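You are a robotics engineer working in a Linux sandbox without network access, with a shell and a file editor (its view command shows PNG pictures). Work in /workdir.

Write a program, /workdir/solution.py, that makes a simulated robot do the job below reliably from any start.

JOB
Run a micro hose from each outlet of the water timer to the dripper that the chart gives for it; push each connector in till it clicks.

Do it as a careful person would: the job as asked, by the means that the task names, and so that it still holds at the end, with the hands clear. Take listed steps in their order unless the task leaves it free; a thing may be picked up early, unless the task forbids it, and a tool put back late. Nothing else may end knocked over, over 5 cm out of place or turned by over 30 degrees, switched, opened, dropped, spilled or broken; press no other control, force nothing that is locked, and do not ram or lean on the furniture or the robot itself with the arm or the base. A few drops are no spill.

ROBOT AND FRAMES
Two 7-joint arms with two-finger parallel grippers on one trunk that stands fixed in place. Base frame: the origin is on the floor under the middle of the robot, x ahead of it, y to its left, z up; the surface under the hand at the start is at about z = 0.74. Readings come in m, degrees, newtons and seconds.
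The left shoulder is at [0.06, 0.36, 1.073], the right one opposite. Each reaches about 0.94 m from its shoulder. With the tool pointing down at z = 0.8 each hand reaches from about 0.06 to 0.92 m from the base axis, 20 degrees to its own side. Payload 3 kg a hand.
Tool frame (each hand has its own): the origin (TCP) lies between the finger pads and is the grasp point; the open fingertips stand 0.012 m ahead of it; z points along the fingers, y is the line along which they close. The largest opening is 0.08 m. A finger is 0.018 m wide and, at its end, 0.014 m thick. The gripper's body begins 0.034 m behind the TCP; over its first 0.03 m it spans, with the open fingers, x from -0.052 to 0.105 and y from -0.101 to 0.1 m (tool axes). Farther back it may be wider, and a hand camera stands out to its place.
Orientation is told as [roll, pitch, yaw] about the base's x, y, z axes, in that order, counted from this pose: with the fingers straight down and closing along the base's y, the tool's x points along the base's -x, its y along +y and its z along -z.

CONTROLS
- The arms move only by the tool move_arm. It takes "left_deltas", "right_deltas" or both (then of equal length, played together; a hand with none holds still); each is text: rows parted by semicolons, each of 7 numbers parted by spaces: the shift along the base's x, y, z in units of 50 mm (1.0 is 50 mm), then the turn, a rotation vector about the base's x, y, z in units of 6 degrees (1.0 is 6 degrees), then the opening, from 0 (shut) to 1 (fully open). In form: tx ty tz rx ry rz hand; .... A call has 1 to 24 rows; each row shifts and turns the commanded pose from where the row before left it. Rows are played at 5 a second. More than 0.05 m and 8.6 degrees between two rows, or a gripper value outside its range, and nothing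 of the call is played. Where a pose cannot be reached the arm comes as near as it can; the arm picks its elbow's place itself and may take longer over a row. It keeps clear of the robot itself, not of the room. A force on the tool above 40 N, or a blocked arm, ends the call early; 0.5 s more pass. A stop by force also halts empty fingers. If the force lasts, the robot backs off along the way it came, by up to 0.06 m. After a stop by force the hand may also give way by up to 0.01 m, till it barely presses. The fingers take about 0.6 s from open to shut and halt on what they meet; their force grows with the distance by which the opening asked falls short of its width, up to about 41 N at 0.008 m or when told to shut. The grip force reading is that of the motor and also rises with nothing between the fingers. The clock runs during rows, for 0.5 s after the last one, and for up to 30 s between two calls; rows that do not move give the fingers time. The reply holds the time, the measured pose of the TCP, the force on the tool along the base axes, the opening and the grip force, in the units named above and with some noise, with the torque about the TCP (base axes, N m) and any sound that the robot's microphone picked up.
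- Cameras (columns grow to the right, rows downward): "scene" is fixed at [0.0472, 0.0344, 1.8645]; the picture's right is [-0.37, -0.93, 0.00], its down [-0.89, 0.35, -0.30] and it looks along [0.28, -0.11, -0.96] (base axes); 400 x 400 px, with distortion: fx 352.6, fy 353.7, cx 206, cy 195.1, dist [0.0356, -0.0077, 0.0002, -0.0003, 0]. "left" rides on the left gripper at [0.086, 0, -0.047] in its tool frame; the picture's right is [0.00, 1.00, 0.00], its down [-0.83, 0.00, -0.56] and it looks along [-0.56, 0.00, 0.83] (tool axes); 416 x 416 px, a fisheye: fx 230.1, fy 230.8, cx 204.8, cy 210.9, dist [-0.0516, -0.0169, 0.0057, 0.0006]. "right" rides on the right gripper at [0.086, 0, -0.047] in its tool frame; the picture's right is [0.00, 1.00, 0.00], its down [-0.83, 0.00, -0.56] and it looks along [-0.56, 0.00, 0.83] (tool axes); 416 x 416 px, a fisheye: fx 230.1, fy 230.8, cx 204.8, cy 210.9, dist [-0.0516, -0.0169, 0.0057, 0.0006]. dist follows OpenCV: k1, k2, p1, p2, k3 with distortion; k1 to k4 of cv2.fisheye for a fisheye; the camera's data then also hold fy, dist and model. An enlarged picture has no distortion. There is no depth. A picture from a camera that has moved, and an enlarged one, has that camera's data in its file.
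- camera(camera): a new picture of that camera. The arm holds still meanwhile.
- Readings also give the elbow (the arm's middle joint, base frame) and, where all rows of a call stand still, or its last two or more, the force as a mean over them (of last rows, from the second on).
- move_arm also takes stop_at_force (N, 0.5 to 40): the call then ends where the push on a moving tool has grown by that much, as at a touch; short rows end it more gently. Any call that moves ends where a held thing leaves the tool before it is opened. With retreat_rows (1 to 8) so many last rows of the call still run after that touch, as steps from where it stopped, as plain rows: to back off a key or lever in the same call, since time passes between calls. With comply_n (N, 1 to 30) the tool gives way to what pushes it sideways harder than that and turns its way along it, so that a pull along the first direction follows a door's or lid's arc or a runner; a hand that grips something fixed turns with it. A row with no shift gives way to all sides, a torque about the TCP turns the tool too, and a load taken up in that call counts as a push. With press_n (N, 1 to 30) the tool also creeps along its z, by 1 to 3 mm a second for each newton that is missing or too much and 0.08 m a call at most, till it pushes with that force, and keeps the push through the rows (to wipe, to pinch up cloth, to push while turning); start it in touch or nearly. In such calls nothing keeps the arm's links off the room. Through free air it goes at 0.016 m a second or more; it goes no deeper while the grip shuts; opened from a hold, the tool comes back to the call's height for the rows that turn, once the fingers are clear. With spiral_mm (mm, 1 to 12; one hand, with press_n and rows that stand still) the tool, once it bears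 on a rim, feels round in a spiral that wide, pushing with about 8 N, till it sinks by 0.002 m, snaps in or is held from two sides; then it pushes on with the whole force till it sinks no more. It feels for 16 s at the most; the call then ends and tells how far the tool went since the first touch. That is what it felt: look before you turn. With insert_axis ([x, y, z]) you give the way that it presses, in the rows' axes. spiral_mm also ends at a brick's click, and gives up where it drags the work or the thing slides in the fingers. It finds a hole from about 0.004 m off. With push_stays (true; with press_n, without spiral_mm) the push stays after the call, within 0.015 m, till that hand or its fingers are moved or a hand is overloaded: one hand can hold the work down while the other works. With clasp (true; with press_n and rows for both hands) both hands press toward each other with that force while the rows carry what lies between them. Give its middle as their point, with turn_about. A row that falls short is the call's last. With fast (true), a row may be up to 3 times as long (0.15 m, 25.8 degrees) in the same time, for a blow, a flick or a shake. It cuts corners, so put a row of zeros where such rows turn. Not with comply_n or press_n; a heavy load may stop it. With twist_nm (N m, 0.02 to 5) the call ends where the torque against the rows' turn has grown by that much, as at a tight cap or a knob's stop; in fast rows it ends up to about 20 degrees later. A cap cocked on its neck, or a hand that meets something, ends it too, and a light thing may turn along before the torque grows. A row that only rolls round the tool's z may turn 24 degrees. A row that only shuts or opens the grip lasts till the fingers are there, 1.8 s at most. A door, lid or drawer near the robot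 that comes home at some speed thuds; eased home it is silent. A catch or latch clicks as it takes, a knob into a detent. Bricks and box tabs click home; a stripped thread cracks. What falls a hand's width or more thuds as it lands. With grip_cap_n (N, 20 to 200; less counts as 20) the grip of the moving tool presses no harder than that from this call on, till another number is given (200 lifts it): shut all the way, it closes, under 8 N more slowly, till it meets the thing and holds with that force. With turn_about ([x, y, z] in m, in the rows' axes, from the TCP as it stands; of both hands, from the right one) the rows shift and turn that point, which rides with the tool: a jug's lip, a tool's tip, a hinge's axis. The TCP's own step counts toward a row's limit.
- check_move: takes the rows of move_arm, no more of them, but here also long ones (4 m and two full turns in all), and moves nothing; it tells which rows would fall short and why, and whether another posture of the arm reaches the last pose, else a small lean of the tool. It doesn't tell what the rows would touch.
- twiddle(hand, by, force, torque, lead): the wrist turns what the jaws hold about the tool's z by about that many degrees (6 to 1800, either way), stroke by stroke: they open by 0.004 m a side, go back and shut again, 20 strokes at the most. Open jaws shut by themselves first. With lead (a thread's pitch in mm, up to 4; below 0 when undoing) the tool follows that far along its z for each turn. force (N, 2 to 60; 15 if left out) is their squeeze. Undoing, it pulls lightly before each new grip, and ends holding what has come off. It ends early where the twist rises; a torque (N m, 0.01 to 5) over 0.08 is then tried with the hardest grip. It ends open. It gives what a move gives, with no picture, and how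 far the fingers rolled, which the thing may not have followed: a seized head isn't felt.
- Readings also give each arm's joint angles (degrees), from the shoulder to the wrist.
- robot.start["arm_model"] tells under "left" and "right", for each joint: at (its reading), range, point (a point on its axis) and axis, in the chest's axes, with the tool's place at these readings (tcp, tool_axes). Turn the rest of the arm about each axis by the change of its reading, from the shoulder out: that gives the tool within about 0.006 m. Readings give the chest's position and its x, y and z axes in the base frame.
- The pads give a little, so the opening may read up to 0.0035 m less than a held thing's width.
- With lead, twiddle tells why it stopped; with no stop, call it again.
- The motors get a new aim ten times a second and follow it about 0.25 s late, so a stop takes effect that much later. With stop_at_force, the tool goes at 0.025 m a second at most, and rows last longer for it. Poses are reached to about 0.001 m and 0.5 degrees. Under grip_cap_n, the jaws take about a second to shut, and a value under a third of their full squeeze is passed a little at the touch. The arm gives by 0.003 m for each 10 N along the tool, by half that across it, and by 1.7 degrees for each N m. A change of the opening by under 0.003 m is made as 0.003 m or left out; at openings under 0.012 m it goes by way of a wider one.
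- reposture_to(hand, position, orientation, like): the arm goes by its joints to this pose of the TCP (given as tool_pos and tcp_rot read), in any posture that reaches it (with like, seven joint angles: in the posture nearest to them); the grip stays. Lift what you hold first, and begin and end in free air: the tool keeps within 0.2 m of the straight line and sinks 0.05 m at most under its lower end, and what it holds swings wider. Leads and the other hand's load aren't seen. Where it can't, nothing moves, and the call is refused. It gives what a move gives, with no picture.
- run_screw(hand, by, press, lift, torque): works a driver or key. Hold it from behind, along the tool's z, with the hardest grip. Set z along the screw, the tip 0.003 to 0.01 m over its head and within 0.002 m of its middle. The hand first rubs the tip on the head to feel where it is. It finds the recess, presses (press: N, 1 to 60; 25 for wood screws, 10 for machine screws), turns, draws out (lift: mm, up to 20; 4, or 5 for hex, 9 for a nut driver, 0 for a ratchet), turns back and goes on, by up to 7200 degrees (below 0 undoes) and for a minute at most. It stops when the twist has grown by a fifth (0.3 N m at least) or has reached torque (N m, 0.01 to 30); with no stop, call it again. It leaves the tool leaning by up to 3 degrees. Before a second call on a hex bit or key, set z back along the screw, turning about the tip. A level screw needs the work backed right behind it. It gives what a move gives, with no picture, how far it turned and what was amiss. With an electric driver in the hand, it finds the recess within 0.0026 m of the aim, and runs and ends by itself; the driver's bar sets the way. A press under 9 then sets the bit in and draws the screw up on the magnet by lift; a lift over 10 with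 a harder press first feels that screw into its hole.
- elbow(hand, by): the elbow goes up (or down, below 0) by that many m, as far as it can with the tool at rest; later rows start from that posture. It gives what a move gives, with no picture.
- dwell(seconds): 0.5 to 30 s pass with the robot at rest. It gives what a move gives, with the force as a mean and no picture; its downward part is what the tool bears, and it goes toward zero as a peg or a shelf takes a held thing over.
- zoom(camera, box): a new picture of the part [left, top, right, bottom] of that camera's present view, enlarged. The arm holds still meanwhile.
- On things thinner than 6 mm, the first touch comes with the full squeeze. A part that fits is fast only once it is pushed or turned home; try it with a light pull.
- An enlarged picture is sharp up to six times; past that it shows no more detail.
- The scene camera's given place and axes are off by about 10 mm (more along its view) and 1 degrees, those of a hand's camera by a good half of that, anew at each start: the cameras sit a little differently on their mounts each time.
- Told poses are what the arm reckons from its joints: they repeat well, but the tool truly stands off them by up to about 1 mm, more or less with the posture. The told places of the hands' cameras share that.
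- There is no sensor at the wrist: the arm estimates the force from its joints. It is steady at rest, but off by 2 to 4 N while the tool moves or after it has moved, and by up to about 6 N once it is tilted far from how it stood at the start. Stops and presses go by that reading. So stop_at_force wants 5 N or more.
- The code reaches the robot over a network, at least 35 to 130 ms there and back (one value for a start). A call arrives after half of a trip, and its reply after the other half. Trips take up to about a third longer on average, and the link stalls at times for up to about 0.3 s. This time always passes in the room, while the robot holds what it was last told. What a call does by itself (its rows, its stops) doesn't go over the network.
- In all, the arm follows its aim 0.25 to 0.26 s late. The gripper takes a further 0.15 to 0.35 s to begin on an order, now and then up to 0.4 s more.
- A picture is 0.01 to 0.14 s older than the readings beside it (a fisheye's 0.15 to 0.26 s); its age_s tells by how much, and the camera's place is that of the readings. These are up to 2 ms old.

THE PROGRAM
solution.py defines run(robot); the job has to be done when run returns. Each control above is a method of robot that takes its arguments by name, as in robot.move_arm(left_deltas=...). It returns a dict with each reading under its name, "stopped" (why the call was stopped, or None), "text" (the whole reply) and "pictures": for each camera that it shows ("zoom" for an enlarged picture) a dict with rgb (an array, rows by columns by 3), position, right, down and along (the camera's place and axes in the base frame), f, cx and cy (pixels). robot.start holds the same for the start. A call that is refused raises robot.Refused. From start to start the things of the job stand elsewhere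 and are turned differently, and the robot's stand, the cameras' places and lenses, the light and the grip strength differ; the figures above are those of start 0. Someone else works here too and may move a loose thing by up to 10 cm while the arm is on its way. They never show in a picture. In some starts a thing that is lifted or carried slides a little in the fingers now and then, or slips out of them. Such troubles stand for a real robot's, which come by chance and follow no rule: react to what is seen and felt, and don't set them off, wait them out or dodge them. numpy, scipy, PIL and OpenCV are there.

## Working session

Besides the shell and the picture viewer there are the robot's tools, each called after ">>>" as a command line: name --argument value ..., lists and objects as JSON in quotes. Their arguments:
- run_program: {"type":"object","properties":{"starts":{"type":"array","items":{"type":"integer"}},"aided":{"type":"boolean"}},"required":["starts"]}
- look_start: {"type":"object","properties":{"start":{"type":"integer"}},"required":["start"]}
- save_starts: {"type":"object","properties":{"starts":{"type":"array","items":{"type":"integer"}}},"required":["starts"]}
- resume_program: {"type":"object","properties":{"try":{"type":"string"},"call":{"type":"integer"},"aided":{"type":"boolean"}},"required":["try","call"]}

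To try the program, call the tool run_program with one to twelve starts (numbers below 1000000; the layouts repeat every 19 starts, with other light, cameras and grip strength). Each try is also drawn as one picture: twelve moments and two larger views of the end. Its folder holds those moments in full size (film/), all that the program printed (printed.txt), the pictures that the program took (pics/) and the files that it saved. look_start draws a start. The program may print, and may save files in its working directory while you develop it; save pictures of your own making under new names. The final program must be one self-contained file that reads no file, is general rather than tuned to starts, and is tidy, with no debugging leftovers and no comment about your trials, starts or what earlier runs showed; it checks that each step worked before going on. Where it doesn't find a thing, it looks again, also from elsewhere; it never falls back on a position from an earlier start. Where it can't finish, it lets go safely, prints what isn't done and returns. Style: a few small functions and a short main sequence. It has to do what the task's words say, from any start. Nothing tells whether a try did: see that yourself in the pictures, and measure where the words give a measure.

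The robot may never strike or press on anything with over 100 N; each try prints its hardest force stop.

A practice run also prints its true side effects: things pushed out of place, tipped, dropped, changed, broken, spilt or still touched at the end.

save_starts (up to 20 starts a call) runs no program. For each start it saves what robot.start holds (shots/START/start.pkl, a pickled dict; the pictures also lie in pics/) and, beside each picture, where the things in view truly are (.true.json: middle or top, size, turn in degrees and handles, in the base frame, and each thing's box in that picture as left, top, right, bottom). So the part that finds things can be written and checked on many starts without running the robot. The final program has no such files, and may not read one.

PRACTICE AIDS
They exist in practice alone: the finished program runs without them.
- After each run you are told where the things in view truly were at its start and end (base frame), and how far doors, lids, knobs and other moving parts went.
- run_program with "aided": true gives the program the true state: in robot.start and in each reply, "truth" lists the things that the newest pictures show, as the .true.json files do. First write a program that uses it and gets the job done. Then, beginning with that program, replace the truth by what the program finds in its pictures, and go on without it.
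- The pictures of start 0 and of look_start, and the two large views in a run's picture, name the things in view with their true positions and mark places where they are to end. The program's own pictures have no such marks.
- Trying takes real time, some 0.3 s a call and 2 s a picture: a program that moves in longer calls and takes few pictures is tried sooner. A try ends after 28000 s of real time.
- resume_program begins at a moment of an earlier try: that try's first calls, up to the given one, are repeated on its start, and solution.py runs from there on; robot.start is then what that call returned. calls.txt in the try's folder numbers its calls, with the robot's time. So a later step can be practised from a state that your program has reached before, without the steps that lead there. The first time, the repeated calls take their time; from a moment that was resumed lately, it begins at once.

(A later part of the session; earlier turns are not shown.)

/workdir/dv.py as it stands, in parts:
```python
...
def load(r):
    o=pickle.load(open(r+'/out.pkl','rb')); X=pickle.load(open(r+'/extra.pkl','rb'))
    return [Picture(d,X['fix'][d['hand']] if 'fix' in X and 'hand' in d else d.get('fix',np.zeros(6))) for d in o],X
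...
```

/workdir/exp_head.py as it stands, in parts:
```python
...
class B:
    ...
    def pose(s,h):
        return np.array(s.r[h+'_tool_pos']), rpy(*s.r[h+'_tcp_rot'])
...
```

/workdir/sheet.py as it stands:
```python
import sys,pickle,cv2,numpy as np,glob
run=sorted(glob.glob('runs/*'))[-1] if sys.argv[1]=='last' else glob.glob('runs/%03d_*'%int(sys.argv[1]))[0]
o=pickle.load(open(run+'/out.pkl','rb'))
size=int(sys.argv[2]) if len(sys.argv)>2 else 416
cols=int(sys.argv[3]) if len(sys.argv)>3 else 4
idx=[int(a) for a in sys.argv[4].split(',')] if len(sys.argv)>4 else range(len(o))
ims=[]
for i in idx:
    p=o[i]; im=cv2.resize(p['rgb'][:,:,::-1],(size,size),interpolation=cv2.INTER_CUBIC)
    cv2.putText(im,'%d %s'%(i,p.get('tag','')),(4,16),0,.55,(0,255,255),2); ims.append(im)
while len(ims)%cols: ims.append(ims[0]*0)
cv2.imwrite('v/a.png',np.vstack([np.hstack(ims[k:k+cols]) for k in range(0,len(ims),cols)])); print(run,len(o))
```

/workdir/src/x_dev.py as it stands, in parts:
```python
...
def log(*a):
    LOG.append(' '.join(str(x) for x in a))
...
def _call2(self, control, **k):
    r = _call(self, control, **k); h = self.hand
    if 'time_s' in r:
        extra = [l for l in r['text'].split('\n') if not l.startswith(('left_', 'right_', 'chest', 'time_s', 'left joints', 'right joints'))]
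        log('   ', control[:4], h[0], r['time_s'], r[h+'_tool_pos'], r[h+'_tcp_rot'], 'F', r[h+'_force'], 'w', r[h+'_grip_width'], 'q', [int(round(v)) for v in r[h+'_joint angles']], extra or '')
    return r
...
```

```bash
cd /workdir; cat > lg.sh <<'EOF'
# usage: lg.sh N  -> log without plain moves
f=$(ls -d runs/$(printf %03d $1)_*)/log.txt
grep -v -E "^    (move|repo).*\] $" $f | sed -E "s/Connector\(front=array\(//; s/\), way=array\(/ /; s/\)\)//; s/the commanded pose.*//; s/  +/ /g" | cut -c1-${2:-230}
EOF
sh lg.sh 19; python -c "
import pickle
o=pickle.load(open('runs/019_start12/out.pkl','rb')); print(' '.join('%d:%s'%(i,p['tag'].split()[-1]) for i,p in enumerate(o) if not p['tag'].split()[-1].isdigit()))"
```

```text
survey 0.13989164560697523 117 [ 0.5178 -0.0999 0.7844 -0.0002 0.0419] [ 0.5897 -0.0999 0.8003 -0.0001 0.0899] [-0.0035 -0.0028 0.0023 -0.0023 -0.0018 0.0004] [-0.0063 0.0015 0.0041 -0.005 0.0149 -0.0013]
chart [2 0 4 1 5 3]
=== dripper 0
scene [20, 21, 22, 23]
end [-0.093 0.3944 0.7478] [-0.1377 0.9895 -0.0447] 1.8315771 [-0.1465 0.0464 0.7475]
end [-0.1774 0.086 0.7498] [-0.2763 -0.9503 0.1435] 0.0 [-0.0576 0.4277 0.7502]
end [-0.0492 0.4553 0.7472] [0.2966 0.9549 0.0116] 0.0 [-0.1694 0.1122 0.7466]
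end [-0.1493 0.0167 0.7471] [-0.1246 -0.9921 -0.0111] 1.0 [-0.1392 0.3711 0.7491]
end [-0.1309 0.3974 0.7461] [ 0.3232 0.9457 -0.0334] 0.0 [-0.1456 0.044 0.7493]
end [-0.1165 -0.0028 0.7505] [-0.0495 0.9935 0.1029] 1.0 [-0.0953 -0.3648 0.7438]
end [-0.1913 0.0019 0.7514] [0.032 0.9953 0.0918] 0.0 [-0.1932 -0.3603 0.7476]
end [-0.1505 -0.0546 0.7509] [-0.0106 0.9985 0.0538] 1.0 [-0.1518 -0.4176 0.743 ]
end [-0.0688 0.0076 0.7495] [ 0.0236 -0.9957 0.0894] 3.8590655 [-0.0898 0.3687 0.7467]
tail to [-0.1728 0.3388 0.7478]
refit 24 [0.4686, 0.3532, 0.7461] [ 0.3237, 0.9459, -0.0219] 0.82 0.73 moved [-0.1546 -2.3131 -1.1251]
refit 25 [0.4687, 0.354 , 0.7467] [ 0.3264, 0.9446, -0.0335] 0.88 0.71 moved [0.1348 0.8522 0.6598]
 move l 98.7 [0.4637, 0.3368, 0.7576] [-0.1, 43.3, -109.0] F [-2.6, -0.6, 1.0] w 0.0279 q [9, 25, 5, 144, -83, 46, -17] ["stopped in row 4 (left hand): the force on the tool changed by as much as was asked; 
refit 26 [0.469 , 0.3539, 0.7471] [ 0.3202, 0.9471, -0.0199] 0.94 0.58 moved [ 0.3113 -0.0627 0.3592]
held 27 [13.6605 0.2975 28.0227] 46.0 0.95 0.73 0.0132
slid 31 [-0.1092 -0.651 -3.9942] 0.80
peek 32 hover
 move l 143.2 [0.5805, 0.1243, 0.8222] [0.0, -46.4, 2.1] F [-1.3, 0.0, 0.4] w 0.0135 q [-100, -49, 132, 140, 6, -28, 50] ['the left tool went since the first touch: [0.0032, -0.0004, -0.0063]', 'stopped in row 3 (left hand): it sa
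sunk [-1.4156 0.5846 7.3421] 0.3571934709638853 None
 move l 145.2 [0.5802, 0.1244, 0.8177] [-0.4, -47.0, 2.7] F [-5.2, 2.6, 16.3] w 0.0135 q [-100, -50, 133, 139, 6, -29, 50] ['heard: snap']
pushed [-1.1156 0.4846 11.8421] 0.9578899071162041
peek 34 plugged
=== dripper 1
scene [35, 36, 37, 38]
end [-0.1485 0.0173 0.7449] [-0.0645 -0.9963 -0.0573] 1.0 [-0.1029 0.3806 0.7422]
end [-0.0955 0.4007 0.7497] [0.2945 0.9493 0.1103] 0.46674976 [-0.0802 0.0488 0.7478]
end [-0.1919 0.0014 0.7494] [0.0405 0.9979 0.0502] 0.0 [-0.1955 -0.3622 0.7436]
end [-0.0704 0.0216 0.7506] [ 0.3262 -0.9452 -0.0124] 1.0145061 [-0.1039 0.373 0.7474]
end [-0.1185 -0.0012 0.7526] [-0.0974 0.9864 0.1325] 1.0 [-0.0961 -0.3631 0.7482]
end [-0.1487 -0.0538 0.7519] [0.0528 0.9945 0.0908] 0.0 [-0.1526 -0.4167 0.7425]
end [-0.1348 0.4078 0.7491] [-0.0081 0.9945 0.1048] 0.45911717 [-0.147 0.0466 0.7486]
tail to [-0.1728 0.2489 0.7478]
refit 39 [ 0.3245, -0.0978, 0.7469] [ 0.0048, 0.9998, -0.0176] 0.79 0.90 moved [-1.3294 0.6212 -2.4565]
refit 40 [ 0.3244, -0.0975, 0.745 ] [ 0.0095, 0.9868, -0.1618] 0.93 0.73 moved [-0.1741 0.3478 -1.8506]
refit 41 [ 0.3247, -0.0979, 0.7453] [-0.0084, 0.9995, -0.0313] 0.94 0.65 moved [ 0.2928 -0.4613 0.2877]
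held 42 [16.4796 0.2681 24.2065] 53.9 0.92 0.83 0.0135
slid 46 [ 0.0486 -0.6988 -5.113 ] 0.64
peek 47 hover
 move l 229.3 [0.58, 0.0354, 0.8221] [-0.6, -49.6, -0.5] F [6.5, -4.9, 7.5] w 0.0135 q [-26, 56, 62, 126, -133, 62, 120] ['the left tool went since the first touch: [-0.0037, 0.0004, -0.0031]']
sunk [ 2.8007 -0.4168 6.6014] 1.601550611562665 None
 move l 231.5 [0.579, 0.0349, 0.8171] [0.3, -49.8, -1.2] F [3.4, 0.8, 25.8] w 0.0135 q [-28, 61, 64, 126, -135, 65, 117] ['heard: snap']
pushed [ 3.8007 0.0832 11.6014] 1.8003872010649502
 move l 233.2 [0.5761, 0.0347, 0.8112] [0.0, -48.5, -0.9] F [-4.0, -0.3, 0.2] w 0.0246 q [-29, 63, 65, 126, -135, 66, 116] ['stops so far: 1, the hardest at 69 N', 'stopped in row 1 (left hand): the force on the tool passed its li
 move l 234.6 [0.5464, 0.0368, 0.8375] [0.0, -48.8, -0.8] F [-2.4, -1.1, -0.6] w 0.0246 q [-33, 63, 71, 133, -134, 71, 115] ['stops so far: 1, the hardest at 69 N']
 move l 236.2 [0.4565, 0.0382, 0.9171] [0.0, -48.8, -0.8] F [-3.1, -1.8, 0.2] w 0.0246 q [-42, 61, 88, 148, -123, 81, 116] ['stops so far: 1, the hardest at 69 N']
 move l 237.7 [0.456, 0.0379, 1.05] [0.0, -48.6, -0.9] F [-3.6, -1.8, -1.2] w 0.0246 q [-50, 62, 110, 146, -107, 86, 103] ['stops so far: 1, the hardest at 69 N']
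peek 49 plugged
=== dripper 2
 move l 240.2 [0.4041, -0.0489, 1.0531] [0.0, -0.4, 0.1] F [0.3, -0.5, 0.0] w 0.0795 q [-28, 70, 105, 117, -66, 94, 93] ['stops so far: 1, the hardest at 69 N']
 repo l 243.4 [0.4046, -0.0485, 1.0536] [-0.3, -0.4, 0.3] F [-1.5, 0.6, 0.6] w 0.0795 q [7, -2, 42, 123, 1, 58, 49] ['stops so far: 1, the hardest at 69 N']
 move l 246.1 [0.4031, 0.22, 1.0522] [0.2, -0.2, 0.0] F [-0.7, 0.4, 0.5] w 0.0795 q [7, -32, 15, 152, 9, 59, 15] ['stops so far: 1, the hardest at 69 N']
 move l 248.2 [0.5719, 0.2201, 1.0458] [0.3, 19.9, -0.4] F [-0.8, -0.4, 0.5] w 0.0795 q [2, 10, 12, 107, 2, 83, 14] ['stops so far: 1, the hardest at 69 N']
 move l 250.9 [0.5717, -0.0502, 1.0453] [0.3, 19.9, -0.4] F [0.5, 1.7, 0.6] w 0.0795 q [21, 33, 20, 75, 1, 89, 39] ['stops so far: 1, the hardest at 69 N']
scene [50, 51, 52, 53]
end [-0.0715 0.023 0.7519] [ 0.3159 -0.9324 0.1755] 1.0044025 [-0.1043 0.373 0.747 ]
end [-0.1485 0.0173 0.7452] [-0.0815 -0.9918 -0.0987] 1.0 [-0.1033 0.3803 0.743 ]
end [-0.0959 0.4004 0.7525] [0.2837 0.9312 0.2287] 0.39539292 [-0.0793 0.0471 0.7488]
end [-0.1174 -0.0017 0.7498] [-0.0638 0.9972 0.0394] 1.0 [-0.0965 -0.3639 0.7465]
end [-0.1486 -0.0544 0.7514] [0.0402 0.9981 0.0473] 4.2545735e-06 [-0.1542 -0.4167 0.7438]
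end [-0.1339 0.4075 0.7483] [0.013 0.9988 0.0465] 0.4104328 [-0.1473 0.0456 0.7478]
tail to [-0.1889 0.1148 0.7478]
 move l 261.8 [0.4166, 0.2823, 0.8692] [0.2, 10.0, -107.2] F [-1.7, -0.4, 1.1] w 0.0282 q [4, -6, 10, 162, -22, 24, -74] ['stops so far: 1, the hardest at 69 N']
refit 54 [0.4212, 0.3011, 0.7477] [ 0.2542, 0.9672, -0.0024] 0.89 0.86 moved [-0.7949 0.4886 -4.8095]
 move l 264.3 [0.4166, 0.2827, 0.7901] [0.3, 45.0, -104.8] F [-1.5, 0.2, 0.8] w 0.0282 q [10, 18, 16, 148, -70, 54, -16] ['stops so far: 1, the hardest at 69 N']
refit 55 [0.4211, 0.3016, 0.7476] [0.2562, 0.9666, 0.0009] 0.90 0.84 moved [-0.1053 0.5125 -0.1058]
 move l 265.6 [0.4163, 0.2832, 0.7718] [0.3, 45.0, -104.8] F [-2.3, 0.4, 1.6] w 0.0282 q [10, 22, 16, 147, -72, 53, -13] ['stops so far: 1, the hardest at 69 N']
 move l 267.2 [0.4185, 0.284, 0.7583] [0.2, 44.3, -104.5] F [-2.6, 1.2, 2.2] w 0.0282 q [10, 25, 15, 146, -74, 52, -12] ['stops so far: 1, the hardest at 69 N', "stopped in row 4 (left hand): the force on the tool changed by as mu
refit 56 [0.421 , 0.3003, 0.7471] [0.2343, 0.9722, 0.005 ] 0.90 0.59 moved [-0.088 -1.2158 -0.542 ]
 move l 268.6 [0.4171, 0.2822, 0.7571] [0.2, 44.9, -104.9] F [0.1, 1.7, 4.7] w 0.0282 q [10, 25, 15, 146, -74, 53, -11] ['stops so far: 1, the hardest at 69 N']
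 move l 269.8 [0.4168, 0.2824, 0.757] [0.1, 44.9, -104.8] F [0.1, 2.5, 4.8] w 0.0135 q [10, 25, 15, 146, -74, 53, -11] ['stops so far: 1, the hardest at 69 N']
 move l 271.6 [0.4159, 0.2819, 0.8164] [0.2, 45.4, -104.9] F [-0.4, 1.9, 0.4] w 0.0135 q [10, 13, 17, 150, -66, 54, -20] ['stops so far: 1, the hardest at 69 N']
held 57 [13.5629 0.0628 27.8201] 45.2 0.95 0.87 0.0135
 move l 273.8 [0.4291, 0.3303, 0.9505] [0.1, 30.0, -104.9] F [-0.8, -0.7, 1.0] w 0.0135 q [5, -18, 9, 159, -40, 46, -61] ['stops so far: 1, the hardest at 69 N']
 move l 276.0 [0.429, 0.3303, 1.1305] [0.2, 0.2, -104.7] F [-0.7, 0.5, 1.2] w 0.0135 q [15, -35, -9, 143, -6, 72, -95] ['stops so far: 1, the hardest at 69 N']
 move l 281.4 [0.3087, -0.0581, 1.13] [0.1, 0.5, 61.0] F [-2.1, 0.5, 0.2] w 0.0135 q [-12, -30, 61, 123, 28, 75, 98] ['stops so far: 1, the hardest at 69 N']
 move l 283.2 [0.2994, -0.091, 1.1297] [0.3, 0.4, 74.8] F [0.0, 1.5, 0.0] w 0.0135 q [-21, -33, 70, 118, 32, 77, 112] ['stops so far: 1, the hardest at 69 N']
 move r 286.9 [0.3918, -0.3088, 1.0256] [0.1, -45.4, 75.0] F [1.2, -3.2, -3.1] w 0.0801 q [37, -54, -52, 169, 7, 41, -84] ['stops so far: 1, the hardest at 69 N']
 move l 288.8 [0.299, -0.091, 1.0203] [0.3, 0.4, 74.8] F [-1.5, 0.1, 0.5] w 0.0135 q [-28, -36, 82, 127, 40, 65, 108] ['stops so far: 1, the hardest at 69 N']
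 move l 292.3 [0.5401, -0.0416, 0.9209] [0.0, -24.4, 19.9] F [-3.3, 1.1, -0.1] w 0.0135 q [-76, -43, 116, 118, 28, 34, 49] ['stops so far: 1, the hardest at 69 N']
 move r 293.3 [0.3917, -0.3086, 1.0488] [0.1, -45.2, 74.9] F [1.0, -4.2, -3.5] w 0.0801 q [35, -56, -49, 168, 7, 44, -81] ['stops so far: 1, the hardest at 69 N']
 move r 296.7 [0.419, -0.4997, 1.0789] [0.2, -0.6, 0.1] F [0.7, -1.4, -0.5] w 0.0801 q [-6, -30, -14, 147, -7, 62, -15] ['stops so far: 1, the hardest at 69 N']
 move l 298.5 [0.5773, -0.0547, 0.8653] [-0.1, -44.8, 0.4] F [-3.5, -0.9, 1.2] w 0.0135 q [-83, -54, 128, 120, 28, -1, 39] ['stops so far: 1, the hardest at 69 N']
slid 61 [ 0.3535 0.1826 -0.3043] 0.91
peek 62 hover
 move l 300.5 [0.5779, -0.0549, 0.833] [-0.1, -44.7, 0.0] F [-3.7, 0.3, -0.2] w 0.0135 q [-86, -57, 131, 118, 28, -4, 40] ['stops so far: 1, the hardest at 69 N']
 move l 307.1 [0.5815, -0.0551, 0.8227] [-0.3, -45.1, 0.2] F [-1.8, -0.7, 1.0] w 0.0135 q [-88, -58, 132, 117, 29, -5, 40] ['the left tool went since the first touch: [0.0038, -0.0001, -0.0058]', 'stops so far: 1, the hardest at 6
sunk [-1.9121 0.1829 6.7914] -0.05879555841170969 None
 move l 309.3 [0.5814, -0.055, 0.817] [-0.6, -45.6, 0.5] F [-5.4, 2.3, 16.2] w 0.0135 q [-88, -59, 132, 117, 29, -6, 41] ['heard: snap', 'stops so far: 1, the hardest at 69 N']
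pushed [-1.8121 0.0829 12.4914] 0.4423822227408678
 move l 311.1 [0.5816, -0.0551, 0.8103] [0.4, -45.3, -0.2] F [-1.8, 0.0, 0.0] w 0.0237 q [-88, -60, 133, 116, 29, -5, 41] ['stops so far: 1, the hardest at 69 N']
 move l 312.6 [0.5534, -0.055, 0.8381] [0.3, -45.3, -0.2] F [-2.0, -0.7, -0.5] w 0.0237 q [-81, -56, 129, 122, 30, -4, 41] ['stops so far: 1, the hardest at 69 N']
 move l 314.2 [0.4677, -0.0549, 0.9227] [0.3, -45.3, -0.2] F [-2.0, -0.6, -1.0] w 0.0237 q [-55, -50, 111, 136, 31, 5, 42] ['stops so far: 1, the hardest at 69 N']
 move l 315.6 [0.4676, -0.055, 1.0504] [0.3, -45.1, -0.3] F [-3.3, -1.3, -0.4] w 0.0237 q [-40, -46, 89, 135, 26, 20, 38] ['stops so far: 1, the hardest at 69 N']
peek 64 plugged
 move l 319.9 [0.4199, 0.5, 1.0804] [0.1, 0.2, 0.0] F [-1.4, 0.1, 0.7] w 0.0801 q [-33, -30, 11, 146, 6, 63, -26] ['stops so far: 1, the hardest at 69 N']
=== dripper 5
 move r 323.1 [0.4021, -0.1493, 1.0508] [0.1, -0.7, 0.1] F [0.8, -2.3, -1.1] w 0.0801 q [12, -26, 18, 147, 9, 57, 24] ['stops so far: 1, the hardest at 69 N']
 move r 325.8 [0.402, -0.4206, 1.0508] [0.2, -0.6, 0.1] F [-0.6, -1.6, -0.5] w 0.0801 q [-3, -36, -7, 156, -4, 59, -7] ['stops so far: 1, the hardest at 69 N']
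 move r 328.1 [0.5713, -0.42, 1.0442] [0.2, 19.3, 0.2] F [-0.4, -1.3, -0.3] w 0.0801 q [-1, 7, -6, 111, -1, 81, -6] ['stops so far: 1, the hardest at 69 N']
 move r 330.9 [0.5709, -0.1497, 1.0443] [0.1, 19.3, 0.1] F [0.1, -2.4, 0.5] w 0.0801 q [14, 13, 7, 103, 5, 82, 19] ['stops so far: 1, the hardest at 69 N']
scene [65, 66, 67, 68]
end [-0.1509 -0.0525 0.746 ] [ 0.0074 0.9999 -0.0076] 0.0 [-0.153 -0.4156 0.7492]
end [-0.119 0.0008 0.7464] [-0.0787 0.9969 -0.0071] 1.0 [-0.0971 -0.3616 0.7487]
end [-0.1474 0.0188 0.7535] [-0.0567 -0.9909 0.1221] 1.0 [-0.1398 0.3818 0.7436]
end [-0.0934 -0.3889 0.7471] [ 0.109 -0.9934 -0.0367] 0.0 [-0.1168 -0.0274 0.7495]
end [-0.1548 -0.4445 0.7441] [-0.0523 -0.9941 -0.0947] 0.0 [-0.1512 -0.0819 0.7485]
tail to [-0.1818 -0.3171 0.7478]
 move r 341.4 [0.3628, -0.5268, 0.8647] [0.2, 9.4, 87.1] F [-0.5, -1.0, 0.5] w 0.0276 q [-2, -9, -31, 166, -38, 21, -84] ['stops so far: 1, the hardest at 69 N']
refit 69 [ 0.3646, -0.5404, 0.7471] [ 0.0017, -1. , -0.0055] 0.93 0.88 moved [1.6154 3.9959 3.0654]
 move r 343.9 [0.3636, -0.5213, 0.7901] [0.1, 44.2, 90.1] F [0.0, -1.4, -1.0] w 0.0276 q [0, 13, -15, 158, -94, 39, -13] ['stops so far: 1, the hardest at 69 N']
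refit 70 [ 0.365 , -0.5403, 0.7474] [-0.0037, -1. , -0.0063] 0.79 0.88 moved [0.4455 0.0858 0.245 ]
 move r 345.3 [0.364, -0.5217, 0.7707] [0.1, 44.2, 90.1] F [0.1, -0.3, 0.0] w 0.0276 q [0, 18, -15, 156, -97, 39, -9] ['stops so far: 1, the hardest at 69 N']
 move r 346.7 [0.3642, -0.5217, 0.755] [0.1, 44.2, 90.1] F [0.3, 0.6, 0.9] w 0.0276 q [0, 21, -14, 154, -98, 38, -6] ['stops so far: 1, the hardest at 69 N']
refit 71 [ 0.3654, -0.54 , 0.7469] [-0.009 , -1. , -0.0036] 0.85 0.80 moved [ 0.3795 0.3128 -0.4427]
 move r 348.2 [0.3642, -0.5217, 0.7549] [0.1, 44.2, 89.6] F [-0.3, -0.1, 0.5] w 0.0135 q [0, 21, -14, 154, -98, 38, -6] ['stops so far: 1, the hardest at 69 N']
 move r 350.1 [0.3634, -0.5214, 0.8148] [0.1, 44.1, 89.7] F [0.5, 0.2, -1.5] w 0.0135 q [0, 7, -15, 160, -90, 40, -19] ['stops so far: 1, the hardest at 69 N']
held 72 [16.7541 -0.3609 26.1028] 45.7 0.83 0.95 0.0135
 move r 352.2 [0.3636, -0.5713, 0.9494] [-0.1, 29.2, 89.9] F [0.6, -0.4, -1.0] w 0.0135 q [-5, -24, -26, 164, -63, 41, -70] ['stops so far: 1, the hardest at 69 N']
 move r 354.5 [0.3644, -0.5716, 1.1289] [0.0, -0.7, 89.9] F [0.0, -0.1, -1.3] w 0.0135 q [6, -41, -34, 141, -22, 76, -105] ['stops so far: 1, the hardest at 69 N']
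 move r 359.9 [0.306, -0.3101, 1.1288] [0.4, -0.4, -74.9] F [0.6, -1.7, -0.5] w 0.0135 q [-25, -67, 25, 156, 23, 88, 60] ['stops so far: 1, the hardest at 69 N']
 move r 361.3 [0.3061, -0.3103, 1.1287] [0.3, -0.4, -74.8] F [0.4, -1.7, -0.6] w 0.0135 q [-25, -66, 25, 156, 23, 88, 60] ['stops so far: 1, the hardest at 69 N']
 move r 363.1 [0.3064, -0.3099, 1.0187] [0.4, -0.4, -74.7] F [-0.1, -0.7, 0.3] w 0.0135 q [-21, -66, 34, 170, 32, 73, 60] ['stops so far: 1, the hardest at 69 N']
 move r 366.5 [0.5425, -0.3407, 0.9189] [0.0, -25.7, -19.6] F [0.0, -1.1, -2.1] w 0.0135 q [-88, -10, 92, 155, -12, 1, 37] ['stops so far: 1, the hardest at 69 N']
 move r 370.1 [0.5819, -0.3245, 0.8642] [0.3, -46.6, -0.2] F [-0.1, -2.4, -3.5] w 0.0135 q [-90, -60, 108, 141, 143, 35, -89] ['stops so far: 1, the hardest at 69 N']
slid 73 [-0.2566 0.1019 -1.1213] 0.85
peek 74 hover
 move r 372.0 [0.582, -0.3243, 0.833] [0.3, -46.5, -0.3] F [0.1, -1.9, -4.1] w 0.0135 q [-92, -63, 112, 139, 148, 36, -90] ['stops so far: 1, the hardest at 69 N']
 move r 381.2 [0.5797, -0.3264, 0.8235] [1.2, -47.9, -0.7] F [2.4, -1.4, -2.5] w 0.0135 q [-92, -66, 113, 140, 152, 39, -91] ['the right tool went since the first touch: [-0.0016, -0.0011, -0.0038]', 'stops so far: 1, the hardest 
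sunk [3.0295 1.7801 6.9777] 2.198222585853806 None
 move r 383.7 [0.58, -0.3259, 0.819] [0.3, -48.2, -0.2] F [0.6, -1.9, -2.7] w 0.0135 q [-92, -67, 113, 139, 153, 38, -91] ['heard: snap', 'stops so far: 1, the hardest at 69 N', "stopped in row 8 (right hand): the force on the too
pushed [ 2.7295 1.2801 11.4777] 2.4923614315152562
 move r 385.1 [0.58, -0.3259, 0.819] [0.3, -48.2, -0.2] F [-0.1, -1.5, -3.1] w 0.0234 q [-92, -67, 113, 139, 153, 38, -91] ['stops so far: 1, the hardest at 69 N']
< truncated lines 138-149 >
...65 -0.9914 -0.1062] 0.0 [-0.1174 -0.0279 0.7468]
end [-0.1199 0.0002 0.7468] [-0.1105 0.9935 -0.0265] 1.0 [-0.0963 -0.3616 0.7472]
end [-0.1466 0.0198 0.7506] [-0.0396 -0.9984 0.0404] 1.0 [-0.1391 0.3825 0.7438]
tail to [-0.1619 -0.2699 0.7478]
 move r 412.1 [0.4206, -0.4715, 0.8667] [0.1, 10.3, 94.2] F [0.6, -1.0, -0.9] w 0.0282 q [0, -4, -19, 161, -30, 22, -84] ['stops so far: 1, the hardest at 69 N']
refit 81 [ 0.4236, -0.4865, 0.7477] [ 0.0673, -0.9977, -0.0027] 0.91 0.82 moved [0.593 2.7376 4.4663]
 move r 414.6 [0.421, -0.468, 0.7906] [-0.3, 45.0, 93.4] F [-0.1, -0.7, -0.4] w 0.0282 q [7, 16, -10, 152, -84, 42, -18] ['stops so far: 1, the hardest at 69 N']
refit 82 [ 0.4241, -0.4862, 0.7468] [ 0.0634, -0.9978, -0.0207] 0.77 0.87 moved [ 0.4599 0.291 -0.8755]
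 move r 416.0 [0.4215, -0.4679, 0.772] [-0.1, 44.1, 93.1] F [0.2, -0.5, -0.3] w 0.0282 q [6, 20, -10, 150, -85, 40, -15] ['stops so far: 1, the hardest at 69 N']
 move r 417.4 [0.4223, -0.4664, 0.7576] [-0.1, 43.5, 93.1] F [0.8, 0.3, 4.5] w 0.0282 q [6, 23, -10, 148, -86, 39, -13] ['stops so far: 1, the hardest at 69 N']
refit 83 [ 0.4239, -0.4868, 0.7466] [ 0.0364, -0.9993, -0.0072] 0.84 0.74 moved [-0.1639 -0.524 -0.2617]
 move r 419.0 [0.4224, -0.4664, 0.7574] [0.1, 43.5, 93.3] F [0.6, -0.2, 3.6] w 0.0135 q [6, 23, -10, 148, -86, 39, -14] ['stops so far: 1, the hardest at 69 N']
 move r 420.8 [0.4217, -0.4674, 0.8166] [0.1, 44.0, 93.3] F [0.7, -0.2, -1.8] w 0.0135 q [6, 11, -10, 154, -80, 43, -23] ['stops so far: 1, the hardest at 69 N']
held 84 [16.9619 0.6142 29.1437] 46.5 0.82 1.00 0.0135
 move r 422.9 [0.4241, -0.5173, 0.9502] [-0.2, 30.0, 93.5] F [-0.2, -0.6, -2.6] w 0.0135 q [0, -17, -18, 158, -56, 41, -66] ['stops so far: 1, the hardest at 69 N']
 move r 425.1 [0.4249, -0.5171, 1.131] [0.4, 0.3, 93.5] F [0.1, -2.0, -0.2] w 0.0135 q [12, -33, -29, 138, -17, 73, -102] ['stops so far: 1, the hardest at 69 N']
 move r 430.6 [0.331, -0.2726, 1.1304] [0.1, 0.2, -68.4] F [0.2, -2.4, -1.8] w 0.0135 q [-16, -58, 25, 152, 21, 83, 64] ['stops so far: 1, the hardest at 69 N']
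 move r 432.2 [0.3274, -0.2627, 1.13] [0.1, 0.3, -75.2] F [0.5, -1.3, -1.3] w 0.0135 q [-17, -59, 27, 152, 23, 84, 70] ['stops so far: 1, the hardest at 69 N']
 move r 434.0 [0.327, -0.2622, 1.0201] [0.1, 0.3, -75.2] F [0.8, -1.4, -0.7] w 0.0135 q [-14, -56, 35, 166, 31, 68, 69] ['stops so far: 1, the hardest at 69 N']
 move r 437.2 [0.5461, -0.2586, 0.9213] [0.6, -24.7, -20.4] F [-1.0, -0.8, -1.3] w 0.0135 q [-86, -10, 98, 150, -23, 8, 56] ['stops so far: 1, the hardest at 69 N']
 move r 441.0 [0.5795, -0.2335, 0.8681] [0.4, -46.2, -0.5] F [0.1, -1.4, -3.5] w 0.0135 q [-79, -67, 109, 137, 138, 28, -70] ['stops so far: 1, the hardest at 69 N']
slid 85 [-0.4663 0.0369 -1.331 ] 0.85
peek 86 hover
 move r 442.9 [0.5797, -0.2336, 0.836] [0.4, -46.1, -0.5] F [0.5, -1.9, -3.3] w 0.0135 q [-81, -70, 112, 135, 143, 29, -71] ['stops so far: 1, the hardest at 69 N']
 move r 447.9 [0.5786, -0.2358, 0.826] [0.0, -47.1, -0.3] F [0.2, -1.6, -2.9] w 0.0135 q [-80, -73, 113, 135, 146, 30, -72] ['the right tool went since the first touch: [-0.001, -0.0022, -0.0056]', 'stops so far: 1, the hardest at
sunk [1.6576 1.0812 6.621 ] 0.5923542524218774 None
 move r 450.1 [0.5785, -0.2358, 0.8205] [0.1, -47.7, -0.5] F [1.2, 0.9, 15.5] w 0.0135 q [-80, -74, 114, 135, 148, 30, -72] ['heard: snap', 'stops so far: 1, the hardest at 69 N']
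pushed [ 1.7576 1.0812 12.121 ] 1.192397692026283
 move r 451.9 [0.5787, -0.2356, 0.8131] [-0.4, -47.1, -0.1] F [-0.5, -1.5, -2.6] w 0.0243 q [-81, -75, 115, 134, 148, 30, -71] ['stops so far: 1, the hardest at 69 N']
 move r 453.3 [0.5498, -0.2356, 0.8403] [0.3, -47.2, -0.6] F [1.0, -1.0, -2.7] w 0.0243 q [-75, -71, 112, 140, 146, 29, -71] ['stops so far: 1, the hardest at 69 N']
 move r 455.0 [0.4621, -0.2348, 0.9219] [0.3, -47.2, -0.6] F [0.5, -1.3, -3.3] w 0.0243 q [-51, -57, 97, 157, 136, 20, -69] ['stops so far: 1, the hardest at 69 N']
 move r 456.6 [0.4618, -0.2351, 1.0503] [0.2, -47.2, -0.6] F [0.8, -1.2, -4.1] w 0.0243 q [-24, -42, 63, 163, 83, 6, -36] ['stops so far: 1, the hardest at 69 N']
peek 88 plugged
=== dripper 3
 move r 459.2 [0.4035, -0.1504, 1.0528] [0.2, 0.0, -0.2] F [0.7, -1.5, -1.2] w 0.0795 q [-32, -46, 57, 144, 40, 71, -1] ['stops so far: 1, the hardest at 69 N']
 repo r 461.3 [0.404, -0.1503, 1.0525] [0.4, -0.1, -0.4] F [0.8, -0.9, -0.3] w 0.0795 q [11, -26, 19, 146, 10, 58, 24] ['stops so far: 1, the hardest at 69 N']
 move r 464.0 [0.4027, -0.4203, 1.0532] [-0.2, 0.1, 0.1] F [0.1, -1.2, -0.5] w 0.0795 q [-4, -35, -6, 155, -4, 60, -7] ['stops so far: 1, the hardest at 69 N']
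 move r 466.1 [0.5716, -0.4201, 1.0459] [-0.2, 20.1, 0.2] F [0.3, -1.0, 0.3] w 0.0795 q [-2, 8, -4, 110, -2, 82, -6] ['stops so far: 1, the hardest at 69 N']
 move r 468.9 [0.571, -0.1496, 1.0464] [-0.2, 20.0, 0.2] F [0.2, -1.5, 0.3] w 0.0795 q [13, 14, 8, 102, 5, 83, 19] ['stops so far: 1, the hardest at 69 N']
scene [89, 90, 91, 92]
end [-0.1456 0.0181 0.7526] [-0.0056 -0.9961 0.0875] 1.0 [-0.1386 0.3814 0.743 ]
end [-0.1565 0.1003 0.7525] [-0.9152 -0.3684 -0.1635] 1.2681165 [-0.0172 0.3747 0.7435]
tail to [-0.1818 -0.1373 0.7478]
blocked there is no room to take the connector
lay_out 0.006860000000000001 [-0.1455 0.0281 0.7539] 89.67946554094635 -> [-0.1795 -0.0868 0.7478] 85.0 0.06853273881938814
 move r 479.2 [0.3706, -0.0714, 0.8147] [-0.3, 0.2, 90.0] F [-0.8, -1.3, -0.6] w 0.0285 q [27, 12, 14, 151, -11, 17, -39] ['stops so far: 1, the hardest at 69 N']
 move r 480.4 [0.3709, -0.0712, 0.7706] [-0.3, 0.1, 89.9] F [-0.4, 0.0, -0.2] w 0.0285 q [31, 21, 8, 149, -17, 11, -34] ['stops so far: 1, the hardest at 69 N']
 move r 481.9 [0.3711, -0.0713, 0.7543] [-0.3, 0.1, 89.9] F [-0.5, -1.3, -1.0] w 0.0285 q [33, 24, 6, 148, -18, 9, -33] ['stops so far: 1, the hardest at 69 N']
 move r 483.1 [0.3711, -0.0713, 0.7543] [-0.3, 0.1, 89.9] F [-0.4, -1.3, -0.9] w 0.0135 q [33, 24, 6, 148, -18, 8, -33] ['stops so far: 1, the hardest at 69 N']
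 move r 485.9 [0.3372, -0.1789, 0.8213] [-0.5, 0.0, 85.3] F [0.3, -0.6, -0.9] w 0.0135 q [19, 1, 14, 168, -2, 11, -50] ['stops so far: 1, the hardest at 69 N']
 move r 487.4 [0.3377, -0.179, 0.7748] [-0.5, -0.1, 85.4] F [-0.1, -0.2, -0.2] w 0.0135 q [27, 13, 1, 165, -20, 2, -38] ['stops so far: 1, the hardest at 69 N']
 move r 488.8 [0.3378, -0.1793, 0.759] [-0.5, -0.1, 85.4] F [-0.4, -1.2, -0.7] w 0.0135 q [31, 17, -3, 164, -21, -2, -37] ['stops so far: 1, the hardest at 69 N']
 move r 490.0 [0.3378, -0.1793, 0.7591] [-0.4, 0.0, 85.4] F [-0.2, -1.2, -0.5] w 0.0285 q [31, 17, -3, 164, -21, -2, -37] ['stops so far: 1, the hardest at 69 N']
 move r 492.4 [0.3369, -0.1796, 1.0503] [-0.5, 0.0, 85.3] F [0.4, -1.2, -1.7] w 0.0285 q [19, -40, 14, 158, 10, 62, -60] ['stops so far: 1, the hardest at 69 N']
TROUBLE there is no room to take the connector
peek 93 trouble
 move r 493.4 [0.3368, -0.1794, 1.0515] [-0.5, 0.0, 85.3] F [0.0, -1.1, -1.6] w 0.0285 q [19, -40, 14, 158, 10, 62, -60] ['stops so far: 1, the hardest at 69 N']
 move r 497.0 [0.4026, -0.149, 1.0539] [0.0, 0.1, 0.4] F [0.7, -1.5, -1.6] w 0.0801 q [-1, -28, 31, 146, 16, 60, 18] ['stops so far: 1, the hardest at 69 N']
 move r 499.8 [0.4019, -0.4195, 1.0535] [0.0, 0.1, 0.4] F [0.8, -1.4, -0.7] w 0.0801 q [-16, -36, 5, 155, 4, 61, -13] ['stops so far: 1, the hardest at 69 N']
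 move r 501.9 [0.5713, -0.4196, 1.0473] [-0.1, 20.0, 0.2] F [0.2, -0.9, 0.6] w 0.0801 q [-15, 8, 10, 110, -3, 82, -4] ['stops so far: 1, the hardest at 69 N']
 move r 504.6 [0.5708, -0.1488, 1.0472] [-0.1, 20.0, 0.2] F [0.5, -1.6, -0.8] w 0.0801 q [1, 14, 21, 102, 2, 83, 21] ['stops so far: 1, the hardest at 69 N']
scene [94, 95, 96, 97]
end [-0.1829 -0.0892 0.7464] [-0.1962 -0.9794 -0.0475] 0.0010443507 [-0.1135 0.2674 0.7456]
tail to [-0.1818 -0.1373 0.7478]
 move r 514.1 [0.337, -0.1709, 0.8672] [-0.2, 10.0, 78.8] F [0.6, -0.5, -0.6] w 0.0279 q [8, -9, 30, 163, -4, 32, -38] ['stops so far: 1, the hardest at 69 N']
refit 98 [ 0.3371, -0.1903, 0.7475] [-0.1354, -0.9908, -0.0058] 0.95 0.87 moved [ 2.2231 -1.1991 1.161 ]
 move r 516.6 [0.338, -0.1718, 0.7924] [0.0, 44.8, 82.6] F [-0.2, -0.3, 0.2] w 0.0279 q [12, 25, 32, 140, -42, 67, -3] ['stops so far: 1, the hardest at 69 N']
refit 99 [ 0.3377, -0.1898, 0.7474] [-0.1421, -0.9897, -0.016 ] 0.81 0.82 moved [ 0.6466 0.4764 -0.1089]
 move r 518.0 [0.3384, -0.1709, 0.7737] [-0.1, 44.3, 82.5] F [0.6, 1.0, -0.2] w 0.0279 q [13, 28, 30, 139, -44, 66, -1] ['stops so far: 1, the hardest at 69 N']
 move r 519.4 [0.3386, -0.1712, 0.7575] [-0.1, 44.3, 82.5] F [0.9, -0.4, 0.0] w 0.0279 q [14, 31, 29, 138, -46, 64, 0] ['stops so far: 1, the hardest at 69 N']
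refit 100 [ 0.3375, -0.1897, 0.7479] [-0.1499, -0.9887, 0.0016] 0.87 0.70 moved [-0.2395 0.0596 0.5041]
 move r 520.9 [0.3387, -0.1712, 0.7575] [-0.1, 44.2, 82.0] F [0.9, -0.2, -0.1] w 0.0135 q [13, 31, 29, 138, -45, 64, 0] ['stops so far: 1, the hardest at 69 N']
 move r 522.7 [0.3381, -0.171, 0.8174] [0.0, 44.3, 82.0] F [-0.4, -0.5, -1.9] w 0.0135 q [11, 20, 33, 141, -38, 68, -6] ['stops so far: 1, the hardest at 69 N']
held 101 [15.6893 -0.3311 27.652 ] 46.2 0.86 0.99 0.0135
 move r 524.8 [0.331, -0.2204, 0.9511] [0.3, 30.0, 82.4] F [-0.4, 0.1, -1.4] w 0.0135 q [9, -22, 30, 157, -12, 63, -40] ['stops so far: 1, the hardest at 69 N']
 move r 527.0 [0.3315, -0.2203, 1.1311] [-0.3, 0.1, 82.1] F [1.0, -1.3, -1.8] w 0.0135 q [16, -48, 9, 151, 7, 77, -62] ['stops so far: 1, the hardest at 69 N']
 move r 532.5 [0.306, -0.1305, 1.131] [-0.1, 0.4, -74.4] F [0.2, -1.1, -1.7] w 0.0135 q [-20, -63, 44, 144, 39, 91, 79] ['stops so far: 1, the hardest at 69 N']
 move r 533.7 [0.3059, -0.1305, 1.1308] [-0.2, 0.1, -74.7] F [-0.2, -1.6, -1.8] w 0.0135 q [-20, -63, 44, 144, 38, 91, 79] ['stops so far: 1, the hardest at 69 N']
 move r 535.5 [0.3066, -0.1303, 1.0211] [-0.2, 0.1, -74.7] F [-0.8, -0.7, -0.7] w 0.0135 q [-18, -62, 57, 156, 49, 78, 77] ['stops so far: 1, the hardest at 69 N']
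 move r 538.8 [0.5419, -0.162, 0.9218] [-0.4, -25.0, -19.5] F [0.3, -1.2, -2.4] w 0.0135 q [-71, -35, 103, 142, 42, 20, 20] ['stops so far: 1, the hardest at 69 N']
 move r 540.6 [0.5795, -0.1443, 0.8669] [-0.3, -46.0, 0.1] F [0.5, -1.7, -3.4] w 0.0135 q [-114, -33, 148, 142, 28, -29, 15] ['stops so far: 1, the hardest at 69 N']
slid 102 [-0.068 0.0268 -1.2648] 0.85
peek 103 hover
 move r 542.5 [0.5789, -0.1445, 0.8348] [-0.5, -45.8, 0.5] F [0.1, -1.1, -4.6] w 0.0135 q [-114, -39, 147, 141, 20, -32, 24] ['stops so far: 1, the hardest at 69 N']
 move r 551.5 [0.5783, -0.1463, 0.8229] [0.3, -47.2, -1.0] F [-1.3, -0.3, -4.2] w 0.0135 q [-111, -44, 142, 141, 15, -34, 33] ['the right tool went since the first touch: [-0.0016, -0.0012, -0.004]', 'stops so far: 1, the hardest 
sunk [2.3498 1.482 7.8235] 1.0198988797546775 None
 move r 552.7 [0.5788, -0.1461, 0.8231] [0.2, -47.5, -1.0] F [0.2, -0.6, 0.3] w 0.0135 q [-103, -49, 132, 142, 3, -33, 49] ['right hand out of reach, approached as far as the arm can: row 3 (row 3: joint 6 at its end (1 is at the 
pushed [1.8498 1.282 7.6235] 1.3196812055529676
 move r 554.6 [0.5788, -0.1461, 0.8211] [-0.4, -47.4, -0.5] F [0.6, -1.1, -3.1] w 0.0234 q [-103, -49, 132, 142, 3, -32, 49] ['stops so far: 1, the hardest at 69 N']
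 move r 556.0 [0.5488, -0.1459, 0.8478] [-0.4, -47.3, -0.5] F [0.5, -1.7, -4.1] w 0.0234 q [-95, -44, 128, 148, 5, -32, 47] ['stops so far: 1, the hardest at 69 N']
 move r 557.6 [0.4602, -0.145, 0.9293] [-0.4, -47.3, -0.4] F [0.2, -1.8, -4.3] w 0.0234 q [-56, -32, 101, 165, 18, -22, 38] ['stops so far: 1, the hardest at 69 N']
 move r 559.0 [0.4605, -0.144, 1.0481] [-0.5, -47.2, -0.4] F [-0.7, -1.2, -4.8] w 0.0234 q [-20, -38, 61, 164, 21, 1, 26] ['stops so far: 1, the hardest at 69 N']
peek 105 plugged
TROUBLE the connector did not click
peek 106 trouble
 move r 560.3 [0.4606, -0.1442, 1.048] [-0.5, -47.4, -0.4] F [-0.5, -1.2, -4.5] w 0.0276 q [-20, -38, 62, 164, 21, 1, 26] ['stops so far: 1, the hardest at 69 N']
 move r 562.7 [0.4033, -0.1502, 1.051] [-0.2, 0.3, 0.3] F [-0.9, -1.7, -0.6] w 0.0795 q [-9, -30, 38, 146, 21, 61, 14] ['stops so far: 1, the hardest at 69 N']
 repo r 564.2 [0.4037, -0.15, 1.0505] [-0.2, 0.2, 0.3] F [-0.3, -1.7, -0.9] w 0.0795 q [10, -26, 21, 146, 10, 58, 23] ['stops so far: 1, the hardest at 69 N']
 move r 566.8 [0.4027, -0.4198, 1.0536] [-0.2, 0.2, 0.2] F [0.3, -0.7, -0.6] w 0.0795 q [-6, -35, -4, 155, -3, 61, -8] ['stops so far: 1, the hardest at 69 N']
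 move r 568.9 [0.5717, -0.4195, 1.0465] [0.0, 19.9, 0.0] F [-0.1, -1.3, -0.2] w 0.0795 q [-4, 8, -2, 110, -2, 82, -6] ['stops so far: 1, the hardest at 69 N']
 move r 571.7 [0.5714, -0.1487, 1.0469] [0.0, 19.9, -0.1] F [0.0, -1.1, -0.7] w 0.0795 q [11, 14, 10, 102, 5, 83, 20] ['stops so far: 1, the hardest at 69 N']
scene [107, 108, 109, 110]
TROUBLE no loose hose is in view
peek 111 trouble
 move r 578.4 [0.5714, -0.149, 1.0468] [0.0, 19.9, -0.1] F [0.0, -1.2, -0.6] w 0.0279 q [11, 14, 10, 102, 5, 83, 20] ['stops so far: 1, the hardest at 69 N']
 move r 580.4 [0.4032, -0.1493, 1.0528] [0.0, 0.0, 0.0] F [-0.8, -0.8, -0.8] w 0.0798 q [16, -25, 15, 146, 7, 58, 26] ['stops so far: 1, the hardest at 69 N']
 move r 583.1 [0.403, -0.4202, 1.0533] [0.0, 0.1, 0.0] F [0.9, -0.1, -0.7] w 0.0798 q [0, -36, -10, 155, -6, 61, -5] ['stops so far: 1, the hardest at 69 N']
 move r 585.3 [0.5717, -0.4196, 1.0465] [0.1, 20.1, 0.0] F [1.2, -0.5, -0.5] w 0.0798 q [3, 8, -9, 110, -1, 82, -6] ['stops so far: 1, the hardest at 69 N']
 move r 588.0 [0.5717, -0.1489, 1.0467] [0.0, 20.1, 0.0] F [-0.3, -2.0, 0.3] w 0.0798 q [17, 14, 3, 102, 6, 83, 19] ['stops so far: 1, the hardest at 69 N']
scene [112, 113, 114, 115]
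TROUBLE no loose hose is in view
peek 116 trouble
 move r 593.9 [0.5717, -0.1492, 1.0467] [0.0, 20.1, 0.0] F [-0.2, -2.0, 0.4] w 0.0279 q [17, 14, 3, 102, 6, 83, 19] ['stops so far: 1, the hardest at 69 N']
 move r 595.9 [0.4031, -0.1496, 1.0532] [-0.1, 0.0, -0.1] F [0.4, -1.6, -0.6] w 0.0795 q [22, -24, 10, 146, 5, 58, 28] ['stops so far: 1, the hardest at 69 N']
 move r 598.6 [0.4031, -0.4198, 1.0533] [0.0, 0.1, -0.1] F [-0.1, -0.1, -0.1] w 0.0795 q [6, -36, -15, 155, -10, 61, -1] ['stops so far: 1, the hardest at 69 N']
 move r 600.8 [0.5718, -0.4198, 1.0468] [-0.2, 19.9, -0.1] F [0.8, -1.2, -0.1] w 0.0795 q [9, 8, -16, 110, 0, 82, -7] ['stops so far: 1, the hardest at 69 N']
 move r 603.5 [0.5711, -0.1496, 1.0469] [-0.2, 19.9, -0.1] F [0.5, -2.2, -0.4] w 0.0795 q [23, 13, -3, 102, 7, 83, 18] ['stops so far: 1, the hardest at 69 N']
scene [117, 118, 119, 120]
TROUBLE no loose hose is in view
peek 121 trouble
 move r 610.3 [0.572, -0.1494, 1.0473] [-0.1, 20.1, -0.1] F [0.5, -2.2, -0.8] w 0.0276 q [23, 14, -3, 102, 7, 84, 18] ['stops so far: 1, the hardest at 69 N']
28:over 29:down 30:near 32:hover 34:plugged 43:over 44:down 45:near 47:hover 49:plugged 58:over 59:down 60:near 62:hover 64:plugged 74:hover 76:plugged 86:hover 88:plugged 93:trouble 103:hover 105:plugged 106:trouble 111:trouble 116:trouble 121:trouble
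```

```bash
cd /workdir && sed -i "s/'left joints', 'right joints'))\]/'left joints', 'right joints', 'stops so far'))]/" src/x_dev.py && python sheet.py 19 400 4 28,29,30,34,43,44,45,49,58,59,60,64,107,109,110,111
```

```text
runs/019_start12 122
```

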